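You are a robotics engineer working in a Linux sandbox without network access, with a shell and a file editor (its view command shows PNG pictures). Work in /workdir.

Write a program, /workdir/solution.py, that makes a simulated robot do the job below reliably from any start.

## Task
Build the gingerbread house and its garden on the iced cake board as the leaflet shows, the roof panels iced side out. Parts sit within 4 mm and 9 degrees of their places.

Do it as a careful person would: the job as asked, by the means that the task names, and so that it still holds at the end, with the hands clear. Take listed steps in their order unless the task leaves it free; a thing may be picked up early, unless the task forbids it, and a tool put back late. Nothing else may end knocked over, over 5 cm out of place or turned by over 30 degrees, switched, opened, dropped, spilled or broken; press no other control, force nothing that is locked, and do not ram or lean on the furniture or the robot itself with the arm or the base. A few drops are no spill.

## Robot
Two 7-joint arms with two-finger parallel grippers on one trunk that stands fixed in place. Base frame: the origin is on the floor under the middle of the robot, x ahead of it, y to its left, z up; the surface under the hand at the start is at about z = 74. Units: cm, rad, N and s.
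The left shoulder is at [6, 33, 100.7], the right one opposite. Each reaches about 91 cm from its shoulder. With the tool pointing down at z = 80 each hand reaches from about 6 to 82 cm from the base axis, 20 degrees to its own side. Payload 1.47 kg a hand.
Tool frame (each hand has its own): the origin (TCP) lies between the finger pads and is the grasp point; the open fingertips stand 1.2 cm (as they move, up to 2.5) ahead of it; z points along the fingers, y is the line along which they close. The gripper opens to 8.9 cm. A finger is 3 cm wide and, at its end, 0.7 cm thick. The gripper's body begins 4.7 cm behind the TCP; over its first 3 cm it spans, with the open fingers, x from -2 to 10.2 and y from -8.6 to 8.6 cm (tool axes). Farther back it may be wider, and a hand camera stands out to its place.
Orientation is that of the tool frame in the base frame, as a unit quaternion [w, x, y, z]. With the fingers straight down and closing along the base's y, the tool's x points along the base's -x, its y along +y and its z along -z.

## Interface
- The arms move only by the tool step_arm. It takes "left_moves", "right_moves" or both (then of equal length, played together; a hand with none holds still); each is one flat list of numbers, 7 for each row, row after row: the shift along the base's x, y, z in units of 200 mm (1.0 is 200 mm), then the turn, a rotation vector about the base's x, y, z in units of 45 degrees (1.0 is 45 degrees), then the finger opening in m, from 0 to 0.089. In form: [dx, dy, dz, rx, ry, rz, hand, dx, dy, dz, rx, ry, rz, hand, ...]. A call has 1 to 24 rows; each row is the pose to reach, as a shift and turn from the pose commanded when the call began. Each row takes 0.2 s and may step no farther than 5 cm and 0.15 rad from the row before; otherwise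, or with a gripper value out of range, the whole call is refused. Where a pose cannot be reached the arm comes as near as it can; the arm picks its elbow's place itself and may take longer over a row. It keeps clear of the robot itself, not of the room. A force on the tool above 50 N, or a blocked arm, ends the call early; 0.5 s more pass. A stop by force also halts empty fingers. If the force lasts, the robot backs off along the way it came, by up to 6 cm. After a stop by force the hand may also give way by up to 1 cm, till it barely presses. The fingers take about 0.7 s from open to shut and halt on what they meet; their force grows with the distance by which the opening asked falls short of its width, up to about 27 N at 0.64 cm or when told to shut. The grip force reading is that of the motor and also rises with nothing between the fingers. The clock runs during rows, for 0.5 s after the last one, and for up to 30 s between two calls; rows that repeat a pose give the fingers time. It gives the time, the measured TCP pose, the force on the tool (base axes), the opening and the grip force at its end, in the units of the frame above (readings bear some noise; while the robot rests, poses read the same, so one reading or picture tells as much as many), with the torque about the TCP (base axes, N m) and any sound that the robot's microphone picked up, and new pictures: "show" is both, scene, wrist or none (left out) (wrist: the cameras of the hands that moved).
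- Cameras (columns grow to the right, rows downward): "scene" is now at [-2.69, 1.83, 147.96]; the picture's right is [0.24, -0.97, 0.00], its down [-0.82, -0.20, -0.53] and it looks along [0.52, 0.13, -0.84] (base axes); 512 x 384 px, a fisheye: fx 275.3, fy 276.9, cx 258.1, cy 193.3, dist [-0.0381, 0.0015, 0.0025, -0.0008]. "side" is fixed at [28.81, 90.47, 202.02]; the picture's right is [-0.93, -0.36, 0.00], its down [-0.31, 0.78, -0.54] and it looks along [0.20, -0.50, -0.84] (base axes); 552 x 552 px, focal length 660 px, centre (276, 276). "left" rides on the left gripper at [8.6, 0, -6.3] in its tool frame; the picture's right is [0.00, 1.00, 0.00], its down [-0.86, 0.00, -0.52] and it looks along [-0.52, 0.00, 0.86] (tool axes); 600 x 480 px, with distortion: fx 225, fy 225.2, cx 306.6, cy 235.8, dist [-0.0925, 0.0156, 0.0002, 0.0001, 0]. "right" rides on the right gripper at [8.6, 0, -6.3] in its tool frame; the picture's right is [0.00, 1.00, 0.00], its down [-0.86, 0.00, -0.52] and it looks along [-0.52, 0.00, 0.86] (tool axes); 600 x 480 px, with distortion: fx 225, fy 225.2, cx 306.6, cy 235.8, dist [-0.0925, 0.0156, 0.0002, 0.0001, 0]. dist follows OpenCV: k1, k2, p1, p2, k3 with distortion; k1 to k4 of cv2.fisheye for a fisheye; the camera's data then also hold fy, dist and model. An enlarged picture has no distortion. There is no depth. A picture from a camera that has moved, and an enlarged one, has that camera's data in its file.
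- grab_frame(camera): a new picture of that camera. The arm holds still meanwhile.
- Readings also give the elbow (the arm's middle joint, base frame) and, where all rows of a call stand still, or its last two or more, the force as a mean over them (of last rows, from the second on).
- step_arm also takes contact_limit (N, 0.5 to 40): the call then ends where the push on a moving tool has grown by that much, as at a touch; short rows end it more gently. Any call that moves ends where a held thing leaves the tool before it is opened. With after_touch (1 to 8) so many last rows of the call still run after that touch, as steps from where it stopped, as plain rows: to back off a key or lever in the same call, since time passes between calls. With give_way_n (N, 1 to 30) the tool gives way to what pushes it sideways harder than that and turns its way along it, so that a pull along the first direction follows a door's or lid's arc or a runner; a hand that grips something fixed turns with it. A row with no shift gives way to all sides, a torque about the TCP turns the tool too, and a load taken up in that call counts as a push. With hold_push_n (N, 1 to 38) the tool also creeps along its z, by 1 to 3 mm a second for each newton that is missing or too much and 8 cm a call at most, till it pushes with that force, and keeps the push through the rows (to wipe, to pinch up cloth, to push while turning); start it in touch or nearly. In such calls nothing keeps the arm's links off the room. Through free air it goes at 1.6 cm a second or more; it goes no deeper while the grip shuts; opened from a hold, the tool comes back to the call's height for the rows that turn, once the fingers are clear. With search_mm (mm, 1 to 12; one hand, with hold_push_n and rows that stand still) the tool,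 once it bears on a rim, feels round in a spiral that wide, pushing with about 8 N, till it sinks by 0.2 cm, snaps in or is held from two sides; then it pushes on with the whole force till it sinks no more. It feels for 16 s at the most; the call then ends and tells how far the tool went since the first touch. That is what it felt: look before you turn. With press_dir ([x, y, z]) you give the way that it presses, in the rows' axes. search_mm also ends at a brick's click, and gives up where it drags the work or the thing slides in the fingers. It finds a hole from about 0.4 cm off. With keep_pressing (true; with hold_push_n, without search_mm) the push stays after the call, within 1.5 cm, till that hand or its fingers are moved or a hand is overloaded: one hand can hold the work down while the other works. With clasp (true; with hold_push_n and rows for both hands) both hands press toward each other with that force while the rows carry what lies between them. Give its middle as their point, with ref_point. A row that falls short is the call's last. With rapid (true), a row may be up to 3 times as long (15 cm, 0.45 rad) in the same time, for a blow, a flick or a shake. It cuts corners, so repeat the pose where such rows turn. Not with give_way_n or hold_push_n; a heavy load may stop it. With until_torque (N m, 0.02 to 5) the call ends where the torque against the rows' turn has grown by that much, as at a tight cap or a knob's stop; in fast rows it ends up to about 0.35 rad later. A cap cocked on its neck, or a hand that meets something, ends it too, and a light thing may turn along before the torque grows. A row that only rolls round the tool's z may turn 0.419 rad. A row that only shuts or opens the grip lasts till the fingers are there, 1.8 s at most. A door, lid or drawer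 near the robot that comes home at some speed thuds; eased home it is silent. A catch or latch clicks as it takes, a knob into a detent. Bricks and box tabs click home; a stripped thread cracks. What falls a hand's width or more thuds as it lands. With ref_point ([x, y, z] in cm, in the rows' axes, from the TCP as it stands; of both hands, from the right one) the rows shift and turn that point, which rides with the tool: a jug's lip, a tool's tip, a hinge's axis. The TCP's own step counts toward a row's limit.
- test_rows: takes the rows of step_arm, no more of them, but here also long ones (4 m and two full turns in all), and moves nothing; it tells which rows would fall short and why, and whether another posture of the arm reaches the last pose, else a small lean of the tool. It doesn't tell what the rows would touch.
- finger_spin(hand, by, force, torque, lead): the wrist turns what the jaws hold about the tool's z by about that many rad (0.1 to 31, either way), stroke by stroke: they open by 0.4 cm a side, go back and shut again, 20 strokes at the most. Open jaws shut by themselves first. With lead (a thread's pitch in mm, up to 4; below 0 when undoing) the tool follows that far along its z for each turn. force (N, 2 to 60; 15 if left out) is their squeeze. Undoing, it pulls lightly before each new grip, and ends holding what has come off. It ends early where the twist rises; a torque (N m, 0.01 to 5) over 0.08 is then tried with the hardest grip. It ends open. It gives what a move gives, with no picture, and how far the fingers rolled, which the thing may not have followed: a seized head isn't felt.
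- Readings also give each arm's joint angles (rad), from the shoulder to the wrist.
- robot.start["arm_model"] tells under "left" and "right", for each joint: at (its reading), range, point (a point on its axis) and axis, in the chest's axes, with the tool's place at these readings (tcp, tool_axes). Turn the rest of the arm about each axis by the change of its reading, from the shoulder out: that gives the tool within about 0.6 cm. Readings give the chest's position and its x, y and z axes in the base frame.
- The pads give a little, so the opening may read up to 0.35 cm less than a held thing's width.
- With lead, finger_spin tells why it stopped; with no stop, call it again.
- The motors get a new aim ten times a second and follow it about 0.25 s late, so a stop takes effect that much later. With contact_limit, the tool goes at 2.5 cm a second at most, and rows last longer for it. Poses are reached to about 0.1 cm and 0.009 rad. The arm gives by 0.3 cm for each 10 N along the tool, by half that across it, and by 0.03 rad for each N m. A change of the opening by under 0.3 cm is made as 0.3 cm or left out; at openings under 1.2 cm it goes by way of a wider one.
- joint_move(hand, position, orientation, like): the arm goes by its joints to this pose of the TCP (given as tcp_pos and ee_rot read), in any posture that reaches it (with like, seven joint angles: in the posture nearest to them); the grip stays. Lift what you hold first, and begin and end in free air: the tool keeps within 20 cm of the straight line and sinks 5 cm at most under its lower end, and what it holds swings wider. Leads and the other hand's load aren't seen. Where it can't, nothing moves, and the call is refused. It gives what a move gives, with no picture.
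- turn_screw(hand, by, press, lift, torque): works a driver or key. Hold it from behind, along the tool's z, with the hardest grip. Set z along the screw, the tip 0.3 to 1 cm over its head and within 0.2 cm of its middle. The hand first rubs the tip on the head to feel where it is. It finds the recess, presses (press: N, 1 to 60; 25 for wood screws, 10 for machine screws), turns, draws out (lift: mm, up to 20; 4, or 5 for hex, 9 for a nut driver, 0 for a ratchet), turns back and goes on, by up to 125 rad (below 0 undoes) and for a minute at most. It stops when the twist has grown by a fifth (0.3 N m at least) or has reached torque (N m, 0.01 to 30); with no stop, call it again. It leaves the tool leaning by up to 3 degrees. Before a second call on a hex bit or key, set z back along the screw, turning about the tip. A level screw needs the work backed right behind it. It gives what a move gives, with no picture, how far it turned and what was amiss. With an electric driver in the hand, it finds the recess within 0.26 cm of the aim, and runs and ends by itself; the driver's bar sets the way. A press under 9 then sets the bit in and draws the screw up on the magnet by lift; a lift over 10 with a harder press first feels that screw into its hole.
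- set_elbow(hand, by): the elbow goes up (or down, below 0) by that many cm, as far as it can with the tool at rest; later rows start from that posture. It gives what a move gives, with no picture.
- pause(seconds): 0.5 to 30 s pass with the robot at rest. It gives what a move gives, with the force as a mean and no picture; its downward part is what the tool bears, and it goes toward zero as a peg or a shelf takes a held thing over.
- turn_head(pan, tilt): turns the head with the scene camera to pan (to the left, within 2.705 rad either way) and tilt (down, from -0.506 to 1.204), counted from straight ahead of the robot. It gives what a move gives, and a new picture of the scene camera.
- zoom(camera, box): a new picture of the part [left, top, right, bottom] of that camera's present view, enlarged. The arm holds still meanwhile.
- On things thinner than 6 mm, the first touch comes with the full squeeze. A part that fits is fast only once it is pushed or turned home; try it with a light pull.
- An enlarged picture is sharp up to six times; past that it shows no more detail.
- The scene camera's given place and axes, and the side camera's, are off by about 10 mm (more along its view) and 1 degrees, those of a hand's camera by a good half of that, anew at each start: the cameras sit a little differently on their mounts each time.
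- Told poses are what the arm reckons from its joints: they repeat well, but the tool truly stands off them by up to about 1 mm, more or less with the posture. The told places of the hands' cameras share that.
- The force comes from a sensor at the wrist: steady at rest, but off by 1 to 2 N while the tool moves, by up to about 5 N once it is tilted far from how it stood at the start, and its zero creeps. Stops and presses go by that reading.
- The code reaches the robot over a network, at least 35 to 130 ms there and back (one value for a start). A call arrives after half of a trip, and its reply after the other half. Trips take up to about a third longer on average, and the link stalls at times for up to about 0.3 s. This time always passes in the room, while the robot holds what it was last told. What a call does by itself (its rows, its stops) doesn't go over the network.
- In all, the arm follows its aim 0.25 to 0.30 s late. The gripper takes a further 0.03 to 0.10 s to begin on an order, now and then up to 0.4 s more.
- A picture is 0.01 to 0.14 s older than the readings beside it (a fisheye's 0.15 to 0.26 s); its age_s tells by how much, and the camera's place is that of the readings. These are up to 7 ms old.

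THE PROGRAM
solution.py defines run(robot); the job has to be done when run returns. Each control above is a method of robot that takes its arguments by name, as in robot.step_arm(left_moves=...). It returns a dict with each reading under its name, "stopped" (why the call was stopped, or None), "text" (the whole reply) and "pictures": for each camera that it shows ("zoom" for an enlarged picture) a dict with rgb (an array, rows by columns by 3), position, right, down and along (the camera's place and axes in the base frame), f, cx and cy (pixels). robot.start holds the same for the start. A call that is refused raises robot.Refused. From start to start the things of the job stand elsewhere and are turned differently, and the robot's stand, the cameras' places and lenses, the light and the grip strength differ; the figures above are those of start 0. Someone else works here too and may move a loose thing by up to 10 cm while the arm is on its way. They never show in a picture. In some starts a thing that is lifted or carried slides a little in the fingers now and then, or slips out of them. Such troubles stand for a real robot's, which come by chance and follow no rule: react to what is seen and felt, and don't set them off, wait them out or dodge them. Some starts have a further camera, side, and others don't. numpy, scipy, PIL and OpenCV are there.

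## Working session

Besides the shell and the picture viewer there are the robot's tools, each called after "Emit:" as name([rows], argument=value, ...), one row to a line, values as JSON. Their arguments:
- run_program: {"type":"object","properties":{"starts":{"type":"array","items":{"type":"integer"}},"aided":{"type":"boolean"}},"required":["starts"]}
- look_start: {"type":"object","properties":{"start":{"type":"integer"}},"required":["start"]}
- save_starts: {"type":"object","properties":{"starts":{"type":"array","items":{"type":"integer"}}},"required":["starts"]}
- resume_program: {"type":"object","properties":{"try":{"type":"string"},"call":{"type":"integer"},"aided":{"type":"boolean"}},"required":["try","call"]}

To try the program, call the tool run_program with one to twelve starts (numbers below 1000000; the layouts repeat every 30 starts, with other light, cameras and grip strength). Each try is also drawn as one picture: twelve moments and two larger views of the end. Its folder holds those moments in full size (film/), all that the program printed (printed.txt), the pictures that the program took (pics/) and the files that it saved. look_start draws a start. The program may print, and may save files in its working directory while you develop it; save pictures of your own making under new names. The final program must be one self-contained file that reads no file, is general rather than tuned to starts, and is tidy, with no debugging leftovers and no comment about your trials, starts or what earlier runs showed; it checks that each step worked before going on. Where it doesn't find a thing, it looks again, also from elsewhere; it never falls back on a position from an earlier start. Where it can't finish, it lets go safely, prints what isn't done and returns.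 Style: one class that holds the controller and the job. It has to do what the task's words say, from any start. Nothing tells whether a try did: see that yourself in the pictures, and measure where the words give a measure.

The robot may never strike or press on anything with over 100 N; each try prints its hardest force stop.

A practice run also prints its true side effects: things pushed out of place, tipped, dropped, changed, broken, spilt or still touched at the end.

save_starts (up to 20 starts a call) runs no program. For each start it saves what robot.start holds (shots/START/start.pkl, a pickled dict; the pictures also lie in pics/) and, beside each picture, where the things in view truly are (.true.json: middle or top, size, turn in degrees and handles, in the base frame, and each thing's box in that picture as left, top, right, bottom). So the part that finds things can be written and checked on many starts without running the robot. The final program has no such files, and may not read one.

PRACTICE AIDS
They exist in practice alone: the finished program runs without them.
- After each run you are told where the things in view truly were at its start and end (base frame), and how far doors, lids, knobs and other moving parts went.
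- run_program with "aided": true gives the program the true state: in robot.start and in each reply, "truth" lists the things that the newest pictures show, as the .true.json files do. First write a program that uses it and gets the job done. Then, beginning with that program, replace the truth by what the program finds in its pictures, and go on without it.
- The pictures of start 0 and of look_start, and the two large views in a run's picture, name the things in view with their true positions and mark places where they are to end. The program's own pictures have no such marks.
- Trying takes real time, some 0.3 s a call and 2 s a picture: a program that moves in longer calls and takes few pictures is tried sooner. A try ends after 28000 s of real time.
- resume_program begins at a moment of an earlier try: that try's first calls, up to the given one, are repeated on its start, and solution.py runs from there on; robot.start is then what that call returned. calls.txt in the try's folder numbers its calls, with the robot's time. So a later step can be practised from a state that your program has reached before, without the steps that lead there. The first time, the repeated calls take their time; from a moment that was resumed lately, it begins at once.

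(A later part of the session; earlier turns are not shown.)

```bash
cd /workdir && cat src/f_see.py src/g_ready.py
```

```text
    # ------------------------------------------------------------ seeing

    def new_view(self, hand, picture):
        """A picture in logarithms of its colours, with its camera's pose as told and as best known."""
        told = frame(*picture["position"])
        axes = np.array([picture["right"], picture["down"], picture["along"]]).T
        told[:3, :3] = Rotation.from_matrix(axes).as_matrix()
        logs = np.log(cv2.GaussianBlur(picture["rgb"].astype(np.float32), (0, 0), 0.7) + 12)
        gripper = mesh(*sum(hand_solids(self.opening(hand)), []))
        return Record(hand=hand, told=told, camera=told, gripper=gripper, logs=logs,
                      size=logs.shape[1::-1], f=picture["f"], centre=np.array([picture["cx"], picture["cy"]]))

    def snap(self, hand, points=None):
        """A picture from a hand's camera: all that it sees, or enlarged round the given points."""
        lens = hand.lens
        size = np.array(lens["rgb"].shape[1::-1], float)
        low, high = np.zeros(2), size
        if points is not None:
            seen = apply(inv(self.tool(hand) @ CAMERA @ nudge(hand.mount)), points)
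            rays = np.clip(seen[:, :2] / np.maximum(seen[:, 2:], 1.0), -1.5, 1.5)
            r2 = np.sum(rays ** 2, axis=1, keepdims=True)
            k1, k2 = lens["dist"][:2]
            pixels = rays * (1 + k1 * r2 + k2 * r2 ** 2) * lens["f"] + (lens["cx"], lens["cy"])
            low, high = np.clip([pixels.min(0) - 8, pixels.max(0) + 8], 0, size)
            span = size * np.clip(np.max((high - low) / size), 0.2, 1)
            low = np.clip((low + high - span) / 2, 0, size - span)
            high = low + span
        box = [int(edge) for edge in (*low, *high)]
        return self.new_view(hand, self.robot.zoom(camera=hand.name, box=box)["pictures"]["zoom"])

    def vantages(self, hand, point, distance, slants, sides):
        """The free tool poses that give a view of a point, the best first.

        The camera stands slanted from the upright towards one of the sides, which count from the shoulder's.
        """
        relief, here = self.relief(), self.tool(hand)
        bearings = heading(hand.shoulder - point) + np.array(sides)
        choices = list(itertools.product(bearings, slants, (0, 6, 12), range(0, 360, 30)))
        poses = np.array([frame(*point, bearing, slant) @ hand_pose(0, 0, distance + more, spin, -18)
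                          for bearing, slant, more, spin in choices]) @ frame(*-CAMERA[:3, 3])
        costs = (self.strain(hand, poses) + np.array(choices) @ (0, 1 / 30, 1 / 3, 0)
                 + Rotation.from_matrix(here[:3, :3].T @ poses[:, :3, :3]).magnitude() / 3)
        for index in np.argsort(costs)[:np.sum(costs < 10)]:
            sight = np.linspace(point, apply(poses[index], CAMERA[:3, 3]), 30)[5:]
            if (self.crowding(hand, raised(poses[index], -2), hand.gap, relief) == 0
                    and self.headroom(relief.exact, sight) > 0):
                yield poses[index]

    def all_round(self, hand, point, distance, slants, count, spin=0):
        """Some vantages that differ as much as the arm likes: in the camera's side, and with spin in its turn too."""
        poses = list(self.vantages(hand, point, distance, slants, range(0, 360, 45)))
        if not poses:
            return []
        poses = np.array(poses)
        ways = (poses @ CAMERA)[:, :3, 3] - point
        marks = np.hstack([2 * unit(ways), spin * poses[:, :3, 0]])
        costs = self.strain(hand, poses) / 2 + norm(ways, axis=1) / 30 + np.arange(len(poses)) / len(poses) / 5
        chosen = [0]
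        while len(chosen) < count:
            chosen.append(np.argmax(norm(marks[:, None] - marks[chosen], axis=-1).min(1) - costs))
        return sorted(poses[np.unique(chosen)], key=lambda pose: self.wrist(hand, pose).twist)

    def circle(self, hand, point, radius, distance, slants, count):
        """Pictures of what lies round a point from several sides. Near the board they are tied to it."""
        views, boards = [], []
        for pose in self.all_round(hand, point, distance, slants, count):
            views.append(self.look_from(hand, pose, point, radius))
            if self.carrier_at(point) is self.board and self.track(self.board, wide := self.snap(hand)):
                views[-1].camera = wide.camera
            boards.append(self.board.local)
        for view, board in zip(views, boards):
            view.camera = self.board.local @ inv(board) @ view.camera
        return views

    def look_from(self, hand, pose, point, radius):
        """A picture of what lies round a point, with the hand at a pose."""
        if pose is None:
            raise Trouble(f"the {hand.name} hand gets no view of a place")
        self.travel(hand, pose, rest=2)
        return self.snap(hand, point + radius * grid((-1, 1), (-1, 1), (0,)))

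    def look_at(self, hand, point, radius, distance):
        """A picture of what lies round a point: from the shoulder's side, or else from any."""
        poses = (pose for sides in ([0], range(45, 360, 45))
                 for pose in self.vantages(hand, point, distance, (10, 25, 40, 55), sides))
        return self.look_from(hand, next(poses, None), point, radius)

    @staticmethod
    def eye(view):
        """Takes the base frame to the camera's."""
        return inv(view.camera @ nudge(view.hand.mount))

    def draw(self, view):
        """The scene as it should look: a list of its bodies, inverse depths, and the body at each pixel."""
        eye = self.eye(view)
        bodies = [Record(thing=thing, shape=shape, colour=colour, pose=eye @ self.pose(thing, view))
                  for thing in self.known() for shape, colour in thing.bodies]
        bodies.append(Record(thing=None, shape=view.gripper, colour=None, pose=eye @ view.camera @ inv(CAMERA)))
        near, owner = render(view, [(body.shape, body.pose) for body in bodies])
        owner[cv2.dilate(np.uint8(owner == len(bodies) - 1), np.ones((7, 7))) > 0] = len(bodies) - 1
        return bodies, near, owner

    def edge_marks(self, view, thing, reach):
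        """Where the outlines of a thing should show, and where the picture has them."""
        bodies, near, owner = self.draw(view)
        colours = chroma(np.array([COLOURS.get(body.colour, np.full(3, np.nan)) for body in bodies]
                                  + [COLOURS["table"]]))
        to_thing = inv(self.eye(view) @ self.pose(thing, view))
        marks = [np.zeros((0, 9))]
        for index, body in enumerate(bodies[:-1]):
            rides = body.thing.on is thing and thing is not self.board
            if not (body.thing is thing or rides) or body.colour == "icing":
                continue
            points, outward = outline_points(view, body.shape, body.pose)
            points = apply(body.pose, points)
            pixels = project(view, points)
            within, beyond, farther = (sample(owner, pixels + d * outward, cv2.INTER_NEAREST) for d in (-1.5, 2, 3.5))
            contrast = colours[index] - colours[beyond]
            depth = 1 / np.maximum(sample(near, pixels - 1.5 * outward, cv2.INTER_NEAREST), 1e-6)
            shows = (inside(view, pixels, 5) & (within == index) & (beyond == farther)
                     & (depth > points[:, 2] - 1.5) & (norm(contrast, axis=1) > 0.1))
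            if shows.any():
                points, outward, pixels = points[shows], outward[shows], pixels[shows]
                scale = view.f / np.median(points[:, 2])
                offset, strength = find_edges(view, pixels, outward, contrast[shows], int(max(2, reach * scale)))
                marks.append(np.column_stack([apply(to_thing, points), outward, pixels + offset[:, None] * outward,
                                              strength, np.full(len(points), scale)]))
        marks = np.vstack(marks)
        return Record(view=view, points=marks[:, :3], outward=marks[:, 3:5], found=marks[:, 5:7],
                      clear=marks[:, 7] > 0.3, scale=marks[:, 8])

    def fit(self, thing, views, slack, reach):
        """Moves a thing till its outlines lie on the pictures' edges; gives the share that does.

        slack is how far it may move along and about its own axes, reach how far off an edge is looked for.
        """
        carrier, start = self.pose(thing) @ inv(thing.local), thing.local
        slack = np.r_[0.5, slack] + 1e-4
        x = np.zeros(len(slack))

        def misses(x, marks):
            pixels = project(marks.view, apply(self.eye(marks.view) @ carrier @ start @ nudge(x[1:]), marks.points))
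            return dot(pixels - marks.found, marks.outward) + x[0]

        while True:
            sets = [self.edge_marks(view, thing, reach) for view in views]
            scales = np.concatenate([marks.scale for marks in sets])
            if len(scales) < 12:
                return 0.0
            x = solve(lambda x: np.concatenate([misses(x, marks)[marks.clear] for marks in sets]),
                      x, slack, max(0.6, 0.2 * reach * np.median(scales)))
            thing.local = start @ nudge(x[1:])
            if reach < 0.13:
                break
            reach *= 0.6
        errors = np.concatenate([np.where(marks.clear, np.abs(misses(x, marks)), np.inf) for marks in sets])
        return np.mean(errors < np.maximum(1.0, 0.05 * scales))

    def fit_plate(self, plate, view, reach):
        """Fits a plate that lies on the table. What it seems off in height and tilt is put down to the view."""
        view.camera = view.told
        support = self.fit(plate, [view], (2, 2, 0.5 * reach, 0.5 * reach, 0.5 * reach, 5), reach)
        fitted, plate.local = plate.local, level(plate.local, TABLE)
        view.camera = plate.local @ inv(fitted) @ view.told
        return support

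    # ------------------------------------------------------------ searching

    def overview(self, hand, x, y):
        """A wide picture from high above a point of the table, never twice from quite the same place."""
        x, y = (x, y) + self.chance.uniform(-2, 2, 2)
        outward = np.array([x, y]) - hand.shoulder[:2]
        lean = np.interp(norm(outward), (45, 65), (-5, -25))
        self.travel(hand, self.within_reach(hand, hand_pose(x, y, 103, 180 + heading(outward), lean)), rest=1)
        view = self.snap(hand)
        self.take_tint(view)
        return view

    def take_tint(self, view):
        """The table's colour in this camera: that of the bluer half of what lies in the work area."""
        pixels = project(view, apply(self.eye(view), grid(np.arange(30, 85), np.arange(-38, 60), (TABLE,))))
        logs = sample(view.logs, pixels[inside(view, pixels) & (pixels[:, 1] < view.centre[1] + 0.2 * view.f)])
        blueness = logs[:, 2] - logs[:, 0]
        view.hand.tint = np.median(logs[blueness > np.percentile(blueness, 80) - 0.06], axis=0)
        view.tint = view.hand.tint

    def spread_out(self, view, image, points):
        """An image laid on points of the room; nan where the camera does not see them."""
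        seen = apply(self.eye(view), points)
        pixels = project(view, seen)
        if not hasattr(view, "fingers"):
            _, owner = render(view, [(view.gripper, self.eye(view) @ view.camera @ inv(CAMERA))])
            view.fingers = cv2.dilate(np.uint8(owner == 0), disc(12))
        shows = inside(view, pixels) & (seen[..., 2] > 5) & (sample(view.fingers, pixels, cv2.INTER_NEAREST) == 0)
        return np.where(shows, sample(image, pixels), np.nan)

    def landmarks(self, plate):
        """Groups of points by which a plate is known, each with its colour."""
        half = plate.bodies[0][0].verts.max(0)
        flat = grid(*(np.arange(-h - 1.25, h + 1.5, 0.5) for h in half[:2]))
        out = np.max(np.abs(flat) - half[:2], axis=1)
        groups = [("table", np.insert(flat[out > 0.5], 2, 0, axis=1)),
                  (plate.bodies[0][1], np.insert(flat[(out < -0.5) & (out > -2)], 2, half[2], axis=1))]
        if plate is self.board:
            rails = skin(plate.bodies[1][0])
            apart = np.array([norm(rails[:, :2] - point, axis=1).min() for point in flat])
            groups += [("table", rails), ("icing", np.insert(flat[(out < -2) & (apart > 1)], 2, half[2], axis=1))]
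        for colour in ("brown", "green"):
            points = [apply(part.local, skin(shape)) for part in self.parts if part.on is plate
                      for shape, its in part.bodies if its == colour]
            if points:
                points = np.vstack(points)
                groups.append((colour, points[points[:, 2] > half[2] + 1.2]))
        pick = np.random.default_rng(0)
        return [(colour, points[pick.permutation(len(points))[:110]]) for colour, points in groups]

    def search_plate(self, plate, views):
        """Finds a plate anywhere in wide pictures. Gives the share of its outlines that fit."""
        names = ["table", "icing", "rack", "brown", "green"]
        looks = [likeness(view.logs - view.tint, names) for view in views]
        floor = plan_points(2)

        @functools.cache
        def layer(colour, height):
            stack = np.array([self.spread_out(view, look[..., names.index(colour)].copy(), floor + (0, 0, height))
                              for view, look in zip(views, looks)])
            mean = (np.nansum(stack, axis=0) + 0.03) / (np.sum(np.isfinite(stack), axis=0) + 0.1)
            return np.pad(np.float32(mean), 50)

        groups, peaks = self.landmarks(plate), []
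        rows, columns = floor.shape[:2]
        for yaw in range(0, 360, 4):
            score = np.zeros((rows // 2, columns // 2), np.float32)
            for colour, points in groups:
                total = np.zeros_like(score)
                for x, y, z in apply(frame(yaw=yaw), points):
                    row, column = 50 - round(2 * y), 50 + round(2 * x)
                    total += layer(colour, 1.5 * round(z / 1.5))[row:row + rows:2, column:column + columns:2]
                score += total / len(points)
            row, column = np.unravel_index(np.argmax(score), score.shape)
            peaks.append((score[row, column], frame(*floor[2 * row, 2 * column], yaw)))
        best = max(peaks, key=lambda peak: peak[0])[1]
        turned = max((peak for peak in peaks if peak[1][:3, 0] @ best[:3, 0] < 0), key=lambda peak: peak[0])[1]
        results = []
        for guess in (best, turned):
            plate.local = guess
            shown = np.array([len(self.edge_marks(view, plate, 0.1).points) for view in views])
            for view in itertools.compress(views, shown >= 0.75 * shown.max()):
                plate.local = guess
                results.append((self.fit_plate(plate, view, 2.0), plate.local, view, view.camera))
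                view.camera = view.told
        support, plate.local, view, view.camera = max(results, key=lambda result: result[0])
        return support

    def map_table(self, views):
        """Marks on the plan where the table is, and where the leaflet or a wall may stand."""
        floor = plan_points()
        blueness = np.fmax.reduce([self.spread_out(view, (view.logs - view.tint) @ np.float32([-1, 0, 1]), floor)
                                   for view in views])
        bare = cv2.morphologyEx(np.uint8(blueness > -0.18), cv2.MORPH_OPEN, disc(4))
        _, labels, stats, _ = cv2.connectedComponentsWithStats(bare)
        sure = np.uint8((labels == 1 + np.argmax(stats[1:, cv2.CC_STAT_AREA])) & (blueness > -0.1))
        hull = cv2.convexHull(cv2.findNonZero(cv2.morphologyEx(sure, cv2.MORPH_OPEN, disc(2.5 / CELL))))
        self.table, self.barred = cv2.fillConvexPoly(np.zeros_like(sure), hull, 1) > 0, None
        covered = cv2.dilate(np.uint8(self.relief().exact > TABLE + 0.2), disc(3 / CELL))
        unknown = cv2.morphologyEx(np.uint8((bare == 0) & (covered == 0)), cv2.MORPH_OPEN, disc(3 / CELL))
        low, high = floor[self.table].min(0) - 13, floor[self.table].max(0) + 13
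        beyond = np.any((floor < low) | (floor > high), axis=-1) & (floor[..., 0] > 25)
        self.barred = (unknown > 0) & (floor[..., 0] > 82) & self.table | beyond

    @staticmethod
    def coloured(view, colour):
        """The pixels that have a colour. Warm light turns the hue of green and purple more than that of the rest."""
        tones, wanted = chroma(view.logs - view.hand.tint), chroma(COLOURS[colour])
        strength = tones @ np.float32(unit(wanted))
        purity = 0.9 if colour in ("green", "purple") else 0.975
        return (strength > 0.45 * norm(wanted)) & (strength > purity * norm(tones, axis=-1))

    def coverage(self, part, views):
        """The share of the pixels where a part should show that have its colour."""
        found = wanted = 20
        for view in views:
            bodies, _, owner = self.draw(view)
            mine = owner == next(index for index, body in enumerate(bodies) if body.thing is part)
            found, wanted = found + np.sum(self.coloured(view, part.bodies[0][1]) & mine), wanted + np.sum(mine)
        return found / wanted

    def stains(self, view, part):
        """The pixels of a part's colour, those of them that nothing known explains, and the known inverse depths."""
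        colour = part.bodies[0][1]
        bodies, near, owner = self.draw(view)
        similar = [None] + [name for name, logs in COLOURS.items() if name not in ("icing", "rack")
                            and unit(chroma(logs)) @ unit(chroma(COLOURS[colour])) > (0.9 if part.soft else 0.92)]
        alike = [index for index, body in enumerate(bodies) if body.thing is not part and body.colour in similar]
        eye = inv(self.eye(view))
        brush = disc(min(0.45 * view.f / (eye[2, 3] - TABLE), 12))
        every = np.uint8(self.coloured(view, colour))
        if not part.soft:
            every = cv2.morphologyEx(every, cv2.MORPH_CLOSE, brush)
        return every, every & (cv2.dilate(np.uint8(np.isin(owner, alike)), brush) == 0), near

    def blobs(self, view, part):
        """Where unexplained patches of a part's colour and size lie on the table, the likeliest first."""
        eye = inv(self.eye(view))
        _, _, stats, middles = cv2.connectedComponentsWithStats(self.stains(view, part)[1])
        found = []
        for pixels, middle in zip(stats[1:, cv2.CC_STAT_AREA], middles[1:]):
            ray = np.r_[(middle - view.centre) / view.f, 1]
            way, floor = eye[:3, :3] @ ray, TABLE
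            for _ in range(2):
                depth = (floor + 0.8 - eye[2, 3]) / min(way[2], -1e-3)
                point = eye[:3, 3] + depth * way
                floor = self.floor_at(point)
            area = pixels * (depth / view.f) ** 2 / norm(ray)
            if (pixels > 10 and 1.0 < area < 2 * part.area
                    and sample(np.uint8(self.table & ~self.barred), on_plan(point[None]), cv2.INTER_NEAREST)[0]):
                found.append((abs(area - part.area), point))
        return [point for _, point in sorted(found, key=lambda entry: entry[0])]

    # ------------------------------------------------------------ getting ready

    def calibrate(self, hand):
        """Finds how the camera sits on its hand, from views of the board with the hand turned about."""
        point, sightings, worst = apply(self.board.local, (0, 0, ICING)), [], np.inf
        for pose in self.all_round(hand, point, 20, (5, 25, 40, 50), 5, spin=1):
            view = self.look_from(hand, pose, point, 15)
            if self.track(self.board, view):
                sightings.append((view.told, self.eye(view) @ self.board.local))
                worst = self.reconcile(hand, sightings)
        if len(sightings) < 3 or worst > 8:
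            raise Trouble(f"the {hand.name} camera's views of the board do not agree")

    def reconcile(self, hand, sightings):
        """Fits the camera's mount and the board's place to pairs of a told camera pose and the board as seen.

        Gives the worst miss, in units of what the arm is usually off.
        """
        def misses(x):
            board = self.board.local @ frame(*x[6:8], yaw=x[8])
            errors = np.array([six_of(inv(board) @ told @ nudge(x[:6]) @ seen) for told, seen in sightings])
            return np.r_[x[:6] / 0.6, np.ravel(errors / np.repeat([0.05, 0.15], 3))]

        best = least_squares(misses, np.r_[hand.mount, 0, 0, 0])
        hand.mount, self.board.local = best.x[:6], self.board.local @ frame(*best.x[6:8], yaw=best.x[8])
        return np.abs(best.fun).max()

    def track(self, plate, view):
        """Fits a plate to a new picture, and searches the picture if it is not where it was."""
        before, results = plate.local, []
        view.tint = view.hand.tint
        for reach in (0.6, 2.0, None):
            plate.local = before
            support = self.fit_plate(plate, view, reach) if reach else self.search_plate(plate, [view])
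            if support > (0.7 if plate is self.board else 0.5):
                return True
            results.append((support, plate.local, view.camera))
        _, plate.local, view.camera = best = max([(0.5, before, view.told), *results], key=lambda result: result[0])
        return best[0] > 0.5

    def inspect(self, plate, hand):
        """Looks a plate up, from farther off if it is not where it was."""
        for distance, radius in ((24, 17), (34, 34)):
            if self.track(plate, self.look_at(hand, raised(plate.local, 2)[:3, 3], radius, distance)):
                return
        raise Trouble(f"the {plate.name} is not to be seen")

    def confirm(self, plate, hand):
        """A picture from where the hand is, which must show the plate about where it was."""
        before, view = plate.local, self.snap(hand)
        if not self.track(plate, view):
            self.inspect(plate, hand)
        elif np.abs(apply(inv(before) @ plate.local, plate.bodies[0][0].verts) - plate.bodies[0][0].verts).max() < 1.5:
            return view
        raise Trouble(f"the {plate.name} has moved")

    def survey(self):
        """Finds the table, the board, the racks and the gumdrops."""
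        for hand in self.hands:
            hand.mount = np.zeros(6)
            self.fold(hand, hand.rest)
        self.grip(self.left, 0)
        self.strength = np.clip(self.grip_force(self.left), 12, 30)
        log("   strength", self.strength)
        for hand in self.hands:
            hand.gap = 8.9
        views = [self.overview(hand, x, y) for hand, spots in ((self.right, ((45, -20), (66, -18))),
                                                               (self.left, ((45, 28), (66, 24)))) for x, y in spots]
        for plate in self.plates:
            if self.search_plate(plate, views) < 0.35:
                raise Trouble(f"the {plate.name} is not to be found")
        self.map_table(views)
        for rack in self.plates[1:]:
            self.calibrate(rack.hand)
            self.inspect(rack, rack.hand)
        self.map_table(views)
        for gumdrop in (part for part in self.parts if part.soft):
            seen = [point for view in views for point in self.blobs(view, gumdrop)]
            if seen:
                point = max(seen, key=lambda point: sum(norm(point - other) < 2 for other in seen))
                self.attach(gumdrop, self.carrier_at(point), self.rest_poses(point)[0][0])
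            else:
                self.find(gumdrop)
```

```bash
cd /workdir && cat src/c_vision.py src/l_handle.py src/m_job.py
```

```text
# ---------------------------------------------------------------- pictures

def chroma(logs):
    return logs - logs.mean(-1, keepdims=True)


def project(view, points):
    return points[..., :2] / np.maximum(points[..., 2:], 0.1) * view.f + view.centre


def sample(image, pixels, how=cv2.INTER_LINEAR):
    """The image's values at pixels of any shape."""
    flat = np.clip(pixels.reshape(-1, 2), -9, 9999).astype(np.float32)
    padded = np.vstack([flat, np.zeros((1024 - len(flat) % 1024, 2), np.float32)]).reshape(-1, 1024, 2)
    values = cv2.remap(image, padded, None, how, borderMode=cv2.BORDER_REPLICATE)
    return values.reshape(-1, *image.shape[2:])[:len(flat)].reshape(pixels.shape[:-1] + image.shape[2:])


def inside(view, pixels, border=0):
    return np.all((pixels >= border) & (pixels <= np.array(view.size) - 1 - border), axis=-1)


def render(view, bodies):
    """Inverse depth and the index of the nearest body, for (shape, pose in the camera) pairs."""
    near, owner = np.zeros(view.size[::-1]), np.full(view.size[::-1], -1, np.int16)
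    for index, (shape, pose) in enumerate(bodies):
        verts = apply(pose, shape.verts)
        pixels = project(view, verts)
        x0, y0 = np.clip(pixels.min(0), 0, view.size).astype(int)
        x1, y1 = np.clip(pixels.max(0) + 2, 0, view.size).astype(int)
        if verts[:, 2].max() < 1 or x1 <= x0 or y1 <= y0:
            continue
        normals = shape.normals @ pose[:3, :3].T
        middles = apply(pose, shape.middles)
        offsets = np.sum(normals * middles, axis=1)
        corners = np.rint((pixels - (x0, y0)) * 8).astype(np.int32)
        faces = np.full((y1 - y0, x1 - x0), -1, np.int32)
        order = np.argsort(-norm(middles, axis=1))
        for i in order[offsets[order] < -1e-6]:
            cv2.fillPoly(faces, [corners[shape.faces[i]]], int(i), shift=3)
        rows, columns = np.nonzero(faces >= 0)
        face, rows, columns = faces[rows, columns], rows + y0, columns + x0
        a, b, c = (normals / np.minimum(offsets, -1e-6)[:, None]).T
        depth = (a[face] * (columns - view.centre[0]) + b[face] * (rows - view.centre[1])) / view.f + c[face]
        depth = np.minimum(depth, 1 / max(verts[:, 2].min(), 0.1))
        wins = depth > near[rows, columns]
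        near[rows[wins], columns[wins]] = depth[wins]
        owner[rows[wins], columns[wins]] = index
    return near, owner


def outline_points(view, shape, pose, spacing=4.0):
    """Points of the shape on its outline as the camera sees it, and the outward way in the picture."""
    verts = apply(pose, shape.verts)
    facing = np.sum((shape.normals @ pose[:3, :3].T) * apply(pose, shape.middles), axis=1) < 0
    edges = shape.edges[facing[shape.edges[:, 2]] & ~facing[shape.edges[:, 3]], :2]
    edges = edges[verts[edges, 2].min(1) > 1]
    run = project(view, verts[edges[:, 1]]) - project(view, verts[edges[:, 0]])
    length = norm(run, axis=1)
    count = np.minimum(np.ceil(length / spacing - 0.25), 150).astype(int)
    k = np.repeat(np.arange(len(edges)), count)
    share = ((np.arange(len(k)) - np.repeat(np.cumsum(count) - count, count) + 0.5) / count[k])[:, None]
    points = shape.verts[edges[k, 0]] * (1 - share) + shape.verts[edges[k, 1]] * share
    return points, run[k, ::-1] / length[k, None] * (-1, 1)


def find_edges(view, pixels, outward, contrast, reach):
    """How far outward the given change of colour lies from each pixel, and how much of it is there."""
    steps = np.arange(-reach - 3.0, reach + 4)
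    line = pixels[:, None] + steps[:, None] * outward[:, None]
    across = (outward[:, ::-1] * (1, -1))[:, None]
    logs = sum(sample(view.logs, line + side * across) for side in (-1.2, 0, 1.2)) / 3
    profile = np.einsum("nsc,nc->ns", logs, contrast / np.sum(contrast ** 2, axis=1, keepdims=True))
    drop = (profile[:, :-4] + profile[:, 1:-3] - profile[:, 3:-1] - profile[:, 4:]) / 2
    offsets = steps[2:-2]
    merit = np.minimum(drop, 0.6 + 0.2 * drop) * (1 - 0.5 * (offsets / (reach + 1)) ** 2)
    peak = (drop[:, 1:-1] >= drop[:, :-2]) & (drop[:, 1:-1] >= drop[:, 2:])
    best = np.argmax(merit[:, 1:-1] * peak, axis=1) + 1
    rows = np.arange(len(pixels))
    before, at, after = (drop[rows, best + d] for d in (-1, 0, 1))
    fine = np.clip(0.5 * (before - after) / np.minimum(before - 2 * at + after, -1e-6), -0.5, 0.5)
    return offsets[best] + fine, at * peak[rows, best - 1]


def solve(residual, x, slack, scale, steps=4):
    """Least squares that discounts outliers. Each unknown is expected within its slack of 0."""
    for _ in range(steps):
        errors = residual(x)
        slopes = np.column_stack([(residual(x + 1e-4 * e) - errors) / 1e-4 for e in np.eye(len(x))])
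        weighted = slopes.T / (1 + (errors / scale) ** 2) / (2 * scale) ** 2
        x = x - np.linalg.solve(weighted @ slopes + np.diag(slack ** -2.0), weighted @ errors + x / slack ** 2)
    return x


def likeness(logs, names):
    """For each pixel, how much it looks like each of the named colours."""
    shares = []
    for name in names:
        wanted = COLOURS[name]
        spread = 0.06 + 0.25 * norm(chroma(wanted))
        misfit = (np.sum(chroma(logs - wanted) ** 2, axis=-1) / spread ** 2
                  + ((logs - wanted).mean(-1) / 0.45) ** 2)
        shares.append(np.exp(-misfit))
    return np.stack(shares, -1) / (sum(shares) + 0.02)[..., None]


# The plan of the table: a picture from far above, in which x runs along the rows.
CELL = 0.25
PLAN = Record(size=(480, 760), f=1e5 / CELL, centre=np.array([0.0, 380.0]))
FROM_ABOVE = frame(z=1e5 + TABLE, roll=180)


def on_plan(points):
    return points[..., :2] * (1, -1) / CELL + PLAN.centre


def plan_points(every=1):
    rows, columns = np.mgrid[:PLAN.size[1]:every, :PLAN.size[0]:every]
    return np.stack([columns * CELL, (PLAN.centre[1] - rows) * CELL, np.full(rows.shape, TABLE)], -1)


def disc(radius):
    """An element for growing and shrinking areas by a radius in pixels."""
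    return cv2.getStructuringElement(cv2.MORPH_ELLIPSE, (2 * int(round(radius)) + 1,) * 2)


    # ------------------------------------------------------------ taking parts and setting them down

    def squeeze(self, hand, part, width):
        """Shuts the fingers. Tells whether the part is between them.

        A gumdrop gets some 5 N in one go: more would dent it, and after a fainter touch the gripper tries again, hard.
        """
        if hand.gap > width + 0.9:
            self.grip(hand, width + 0.6)
        if not part.soft:
            return -0.4 < self.grip(hand, 0) - width < 0.2 + 0.1 * width
        for gap in width - 6.5 / self.strength - np.array([0.0, 0.2]):
            if self.grip(hand, gap) > width + 0.3:
                self.grip(hand, gap)
            if self.grip_force(hand) > 1.2 and self.opening(hand) > gap + 0.03:
                return True
            self.grip(hand, width + 0.6)
        return False

    def close_on(self, hand, part, grasp, width):
        """Lowers the open fingers over a part, shuts them and lifts it a little."""
        pose, gap = self.pose(part) @ grasp, hand.gap
        self.servo(hand, backed(pose, max(0, self.tool(hand)[2, 3] - pose[2, 3] - 2.5)), 0.08)
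        self.feel(hand, pose, 4 if part.loose else 6, 0.35)
        if norm((self.tool(hand) - pose)[:3, 3]) < 0.25 and self.squeeze(hand, part, width):
            seen = inv(self.tool(hand)) @ self.pose(part)
            part.on, part.local = hand, inv(grasp)
            part.local[[0, 2], 3] = seen[[0, 2], 3]
            log("   gripped", hand.gap, self.opening(hand), self.grip_force(hand))
            self.lift(hand, 2, stride=0.8)
            return
        log("   missed", six_of(inv(pose) @ self.tool(hand)), self.opening(hand), self.grip_force(hand))
        self.grip(hand, gap)
        self.glide(hand, backed(self.tool(hand), 5), stride=1.5)
        part.loose = True
        raise Trouble(f"the {part.name} did not come between the fingers")

    def pick(self, part, plan):
        """Looks once more from above a part, and takes it."""
        hand = plan.hand
        hand.gap = plan.gap
        self.travel(hand, self.within_reach(hand, backed(self.pose(part) @ plan.grasp, 7)), rest=2)
        if not part.loose:
            view = self.confirm(part.rack, hand)
        else:
            view = self.snap(hand, np.vstack([self.extent(part) + 1.5 * way for way in grid((-1, 1), (-1, 1), (0,))]))
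        if part.soft:
            stands = self.pose(part)[2, 2] > 0.7
            self.fit(part, [view], (0.5, 0.5, 0, 0, 0, 0) if stands else (0, 0.5, 0.5, 10, 0, 0), 0.5)
        elif part.name == "candy stick":
            self.fit(part, [view], (0.2, 0.2 if part.loose else 0.05, 0, 0, 0, 0.3), 0.3)
        elif part.loose:
            flat = abs(self.pose(part)[2, 1]) > 0.7
            self.fit(part, [view], (0.2, 0, 0.2, 0, 1, 0) if flat else (0.1, 0.2, 0, 0, 0, 1), 0.3)
        log("   coverage", round(self.coverage(part, [view]), 2), self.compare(part))
        if self.coverage(part, [view]) < 0.3:
            self.lose(part)
            raise Trouble(f"the {part.name} is not where it was")
        self.close_on(hand, part, plan.grasp, plan.width)

    def let_go(self, hand, gap):
        """Opens the fingers a little, and draws them off along themselves."""
        self.grip(hand, gap)
        self.glide(hand, self.tool(hand) @ frame(z=-3.5), stride=0.6)
        self.lift(hand, 3.5, rest=2)

    def ferry(self, part, avoid=None):
        """Brings a loose part to a free and handy spot of the table, and stands it up there if it can."""
        handy = np.array([45.0, self.middle(part)[1] / 2 if part.soft else 15 * part.rack.hand.side, TABLE])
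        free = self.free_table(part, handy, avoid)
        plan = self.plan_gumdrop(part, free.points, 0.25, (0, 15, 30)) if part.soft else self.plan_turning(part, free)
        if part.soft and plan.cost == np.inf:
            plan = self.plan_gumdrop(part, free.points, 0.1, ())
        part.stuck = plan.cost == np.inf
        if part.stuck:
            raise OutOfReach(f"no way to take the {part.name}")
        log("   ferry", round(plan.cost, 1), plan.hand.name, plan.gap, pose_text(plan.grasp), pose_text(plan.place))
        hand = plan.hand
        self.pick(part, plan)
        goal = plan.place @ inv(part.local)
        self.travel(hand, self.within_reach(hand, raised(goal, 4)), rest=2)
        self.feel(hand, raised(goal, -0.05 if part.soft else -0.2), 3, 0.15)
        log("   set down", self.tool(hand)[2, 3] - goal[2, 3], self.compare(part))
        self.attach(part, None, plan.rest)
        self.let_go(hand, plan.gap)

    def stand(self, hand, part):
        """Stands the held part upright on a free spot of the table close by, and lets go."""
        here, foot = self.tool(hand), -part.bodies[0][0].verts[:, 2].min()
        free = self.free_table(part, here[:3, 3])
        places = shifted(TURNS, free.points[:, None]) if part.soft else self.laid_out(part, frame(z=foot), free)
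        poses = places.reshape(-1, 4, 4) @ inv(part.local)
        detour = (norm((poses - here)[:, :2, 3], axis=1) / 15
                  + abs(self.wrist(hand, poses).twist - self.wrist(hand, here).twist) / 120)
        cost, goal = self.easiest(hand, poses, 2.0, self.relief(), detour)
        if cost == np.inf:
            raise Trouble(f"no room to stand the {part.name}")
        self.travel(hand, self.within_reach(hand, raised(goal, 4.5)), rest=2)
        self.feel(hand, raised(goal, -0.3), 3, 0.15)
        log("   stood at", self.tool(hand)[2, 3] - goal[2, 3], round(cost, 1), self.compare(part))
        self.attach(part, None, level(self.pose(part), TABLE + foot))
        part.loose = True
        self.let_go(hand, min(self.opening(hand) + 1.15, 8.9))

    def release(self):
        """Puts down whatever the hands hold: upright on a free spot, or else right below."""
        for hand in self.hands:
            part = self.load(hand)
            if part is not None:
                with contextlib.suppress(Trouble):
                    self.stand(hand, part)
                if self.held(part):
                    self.feel(hand, raised(self.tool(hand), TABLE - self.tool(hand)[2, 3]), 3, 0.4)
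                    self.lose(part)
                    self.let_go(hand, min(self.opening(hand) + 1.15, 8.9))

    def check_icing(self, hand, part):
        """Looks at a face of a standing roof panel, and notes which way round the panel stands."""
        face = apply(self.pose(part), grid(np.arange(-4, 4.1, 0.1), (0,), np.arange(4.5, 7.5, 0.1)))
        hand.gap = 3.0
        for side in (-1, 1):
            normal = side * self.pose(part)[:3, 1]
            sides = heading(normal) - heading(hand.shoulder - face.mean(0)) + np.array([0, 25, -25])
            pose = next(self.vantages(hand, face.mean(0) + 0.9 * normal, 18, (35, 45, 55), sides), None)
            if pose is not None:
                view = self.look_from(hand, pose, face.mean(0), 8)
                pixels = project(view, apply(self.eye(view), face + normal * THICK / 2))
                if sample(np.float32(self.coloured(view, "brown")), pixels).mean() < 0.45:
                    break
                pattern = np.ptp(np.percentile(sample(view.logs, pixels) @ (-1, 0, 1), (25, 90)))
                log("   icing", side, pattern, view.n)
                if (pattern > 0.25) != (side < 0):
                    part.local = part.local @ frame(yaw=180)
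                return
        if not part.loose:
            self.inspect(part.rack, hand)
        part.loose = True
        raise Trouble("the roof panel's faces are not to be seen")

    def sink(self, hand, part, goal, way):
        """Lowers the held part into its place, and feels for that on a rim. Tells whether it may be let go."""
        def left_over():
            return (self.tool(hand) - goal)[:3, 3] @ way

        start, hooked = shifted(goal, (part.entry + 0.4) * way), part.name == "roof panel"
        if not self.feel(hand, start, 5, 0.35):
            self.servo(hand, start)
            self.feel(hand, shifted(goal, -(0.04 if part.soft else 0.1) * way), 3 if part.soft or hooked else 7, 0.14)
        log("   sank", six_of(inv(goal) @ self.tool(hand)), round(left_over(), 2), self.state[hand.name + "_contact_force"], self.compare(part))
        if hooked:
            return left_over() < part.entry
        if part.soft or part.name == "candy stick":
            return True
        if part.entry == RAIL and 0.35 < left_over() < RAIL + 0.25:
            self.play(hand, np.eye(4), [np.eye(4)] * 4, hold_push_n=3, search_mm=5, press_dir=[0, 0, -1])
            log("   searched", six_of(inv(goal) @ self.tool(hand)), round(left_over(), 2), self.state[hand.name + "_contact_force"], self.compare(part))
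        return left_over() < (0.35 if part.entry == RAIL else 1.0)

    def settle(self, hand, gumdrop, pose):
        """Goes back to a gumdrop whose edge has caught on its ring, and moves it the way that it leans."""
        goal = shifted(pose, 0.12 * unit(self.pose(gumdrop)[:3, 2] * (1, 1, 0)))
        self.glide(hand, pose @ frame(z=-3.5))
        self.feel(hand, pose, 3, 0.3)
        if self.squeeze(hand, gumdrop, gumdrop.width):
            self.servo(hand, raised(goal, 0.1), 0.03)
            self.feel(hand, raised(goal, -0.1), 2, 0.07)

    def verify(self, part, views, leeway=1):
        """Whether pictures of the board show a part in its place. If not, the part counts as loose."""
        results = []
        for along in (0, -0.8, 0.8, -1.6, 1.6) if part.name in ON_RIDGE else (0,):
            self.attach(part, self.board, self.board.local @ part.place @ frame(x=along))
            support = self.fit(part, views, (0.3, 0.3, 0.1, 5, 5, 0) if part.soft else (0.4, 0.2, 0.2, 3, 3, 3), 0.5)
            results.append((support, self.coverage(part, views), part.local))
        support, coverage, part.local = max(results, key=lambda result: result[0] + result[1])
        hidden = sum(len(self.edge_marks(view, part, 0.1).points) for view in views) < 20
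        log("   verify", part.name, round(support, 2), round(coverage, 2), hidden, self.compare(part))
        part.loose = coverage < 0.3 or not (hidden or support > 0.35 and self.seated(part, leeway))
        return not part.loose

    def push(self, part, off):
        """Pushes a roof panel or the stick along the ridge by the end that stands out, if a hand gets there."""
        roof, outward = part.name == "roof panel", np.sign(off) * part.place[:3, 0]
        aside = (abs(off) + 1.0) * outward
        end = apply(part.place, (0, 0, 2.0 * roof)) + part.bodies[-1][0].verts[:, 0].max() * outward
        starts = np.array([hand_pose(*end + 1.55 * outward + aside, turn, 0, roll) @ frame(z=0.9 * roof - 2.6)
                           for turn in (90, 270) for roll in ((0, -15, 15, -30, 30) if roof else (0,))])
        relief = self.relief()
        cost, start, hand = min(((*self.easiest(hand, self.board.local @ starts, 0, relief), hand)
                                 for hand in self.hands), key=lambda option: option[0])
        log("   push", round(off, 2), round(cost, 1), hand.name)
        if cost < np.inf:
            hand.gap = 0
            self.travel(hand, self.within_reach(hand, raised(start, 7)), rest=2)
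            start = inv(self.board.local) @ start
            self.confirm(self.board, hand)
            if not self.feel(hand, self.board.local @ start, 3, 0.3):
                self.feel(hand, self.board.local @ shifted(start, -aside), 4, 0.1)
                log("   pushed", six_of(inv(self.board.local @ shifted(start, -aside)) @ self.tool(hand)), self.compare(part))
                self.glide(hand, self.board.local @ start, stride=0.6)
            self.lift(hand, 7, stride=1.5)

    def centre(self, part):
        """Looks down on a roof panel or the stick, and brings it to the middle of the ridge if it is off."""
        for bound in (0.22, 0.32, 0.38):
            point = apply(self.board.local @ part.place, part.cloud.mean(0)) * (1, 1, 0) + (0, 0, TABLE + 9)
            view = self.look_at(self.free_hands(point)[0], point, 13, 17)
            if not (self.track(self.board, view) and self.verify(part, [view], 1.5)):
                part.loose = True
                break
            off = self.misplacement(part)[0][0]
            if abs(off) < bound:
                return
            self.push(part, off)
        part.loose = True
        raise Trouble(f"the {part.name} is not on the middle of the ridge")

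    def put(self, hand, part, place):
        """Sets the held part into its place on the board.

        If it does not go in, it may have slid in the fingers, or the parts under it may be awry.
        It is then stood on the table, and all of them are to be found anew. After two such jams the aim is varied.
        """
        def goal():
            return self.board.local @ place @ frame(x=(0, 0, 0.15, -0.15)[part.jams % 4]) @ inv(part.local)

        def hover():
            mouth, rise = shifted(goal(), part.entry * way), max(3.5, 7 - part.entry)
            return self.within_reach(hand, mouth @ frame(z=-rise) if part.soft else raised(mouth, rise))

        way = (self.board.local @ place)[:3, 2] if part.name == "roof panel" else np.array([0.0, 0.0, 1.0])
        self.travel(hand, hover(), rest=2)
        log("   hover", self.opening(hand), self.grip_force(hand), self.compare(part))
        view = self.confirm(self.board, hand)
        if part.soft:
            self.fit(part, [self.snap(hand, self.extent(part))], (0.1, 0.1, 0.05, 3, 3, 0), 0.3)
        bearers = [other for other in self.parts if self.bears(other, part) and not self.covered(other)]
        log("   bearers", [round(self.coverage(other, [view]), 2) for other in bearers])
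        if any(self.coverage(other, [view]) < 0.3 for other in bearers) or not self.sink(hand, part, goal(), way):
            self.glide(hand, shifted(self.tool(hand), 1.5 * way), hover(), stride=1.0)
            self.stand(hand, part)
            part.jams += 1
            for other in bearers:
                other.done, other.loose = False, True
            raise Trouble(f"the {part.name} did not go into its place")
        self.attach(part, self.board, self.board.local @ part.place)
        part.loose = True
        for tries_left in (2, 1, 0):
            pose = self.tool(hand)
            self.let_go(hand, part.width + {"roof panel": 0.6, "candy stick": 0.5}.get(part.name, 1.0))
            view = self.confirm(self.board, hand)
            if part.soft:
                view, wide = self.snap(hand, self.extent(part)), view
                view.camera = wide.camera
            if self.verify(part, [view]):
                return
            caught = part.soft and norm(self.misplacement(part)[0]) < 0.4 and self.coverage(part, [view]) > 0.85
            if not (caught and tries_left):
                raise Trouble(f"the {part.name} does not sit in its place")
            self.settle(hand, part, pose)

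    def fetch(self, part):
        """Takes a part so that it can go into its place, by way of the table if need be.

        Gives the plan for it, or nothing if the part turns out to sit in its place.
        """
        for attempt in range(4):
            if part.loose:
                self.find(part)
                if self.seated(part):
                    return None
            plan = self.plan_placing(part)
            if plan.cost < np.inf and part.name == "roof panel":
                self.check_icing(plan.hand, part)
                plan = self.plan_placing(part)
            if plan.cost < np.inf and not (part.soft and plan.onward > 3 and attempt == 0 and not part.stuck):
                log("   plan", round(plan.cost, 1), plan.hand.name, pose_text(self.pose(part)), pose_text(plan.grasp))
                self.pick(part, plan)
                return plan
            if not part.loose or attempt and self.pose(part)[2, 2] > 0.98:
                break
            self.ferry(part)
        raise OutOfReach(f"no way to bring the {part.name} to its place")

    def install(self, part):
        """Brings a part to its place."""
        if self.held(part) and self.opening(part.on) > part.width + 1:
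            self.release()
        plan = None if self.held(part) else self.fetch(part)
        if self.held(part):
            cost, place = self.choose_place(part.on, part, inv(part.local), self.relief())
            if cost == np.inf and plan is None:
                raise OutOfReach(f"no way to place the {part.name}")
            self.put(part.on, part, place if cost < np.inf else inv(self.board.local) @ plan.place)

    # ------------------------------------------------------------ the whole job

    def persist(self, step, *arguments):
        """Does a step, and begins it anew after a trouble."""
        trouble, least = None, 0
        for _ in range(12):
            try:
                if isinstance(trouble, OutOfReach) and step != self.arrange:
                    self.arrange(least)
                    least = 3
                return step(*arguments)
            except (Trouble, self.robot.Refused) as error:
                trouble = error
                print(f"Setback: {trouble}.")
                log("TROUBLE", trouble)
                self.mark("trouble")
        raise Trouble(str(trouble))

    def review(self):
        """Looks the board over from several sides, and reopens the steps that no longer hold."""
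        hand = self.free_hands(self.board.local[:3, 3])[0]
        hand.gap = 8.9
        self.inspect(self.board, hand)
        views = self.circle(hand, apply(self.board.local, (0, 0, ICING + 3)), 17, 24, (20, 35, 50), 3)
        if not views:
            raise Trouble("the board is not to be seen")
        for part in self.parts:
            part.done = self.verify(part, views, 2.2) and abs(self.misplacement(part)[0][0]) < 0.6
            part.loose = not part.done
            if part.done:
                part.local = part.place
        return all(part.done for part in self.parts)

    def finish(self, part):
        """Installs a part, unless that would mean pulling it out from under another."""
        if self.covered(part):
            self.find(part)
            if not self.seated(part):
                raise Trouble(f"the {part.name} has shifted under the parts on it")
        else:
            self.install(part)
        if part.name in ON_RIDGE:
            self.centre(part)
        self.attach(part, self.board, self.board.local @ part.place)
        part.done, part.loose = True, False

    def catch_up(self, parts):
        """Finishes, in their order, those of some parts that are still open."""
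        for part in parts:
            if not part.done:
                self.finish(part)
                self.mark("put " + part.name)

    def work(self):
        """Finds everything, brings it within reach, and builds."""
        self.persist(self.survey)
        self.mark("surveyed")
        self.persist(self.arrange)
        self.mark("arranged")
        self.build()

    def build(self):
        """Does the leaflet's steps in their order, till a last look shows that all of them hold."""
        for _ in range(4):
            for step in range(len(self.parts)):
                self.persist(self.catch_up, self.parts[:step + 1])
            if self.persist(self.review):
                if not self.drawn:
                    return
                self.persist(self.put_back)
                self.mark("back")
                if self.persist(self.review):
                    return

    def run(self):
        """Does the job, takes the hands away, and tells what is left undone."""
        for step in (self.work, self.release, self.put_back, self.withdraw):
            try:
                step()
            except (Trouble, self.robot.Refused) as trouble:
                print(f"Gave up: {trouble}.")
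        undone = [part.name for part in self.parts if not part.done]
        print(f"Not done: {', '.join(undone)}." if undone else "The house and its garden are built.")


def run(robot):
    Builder(robot).run()
```

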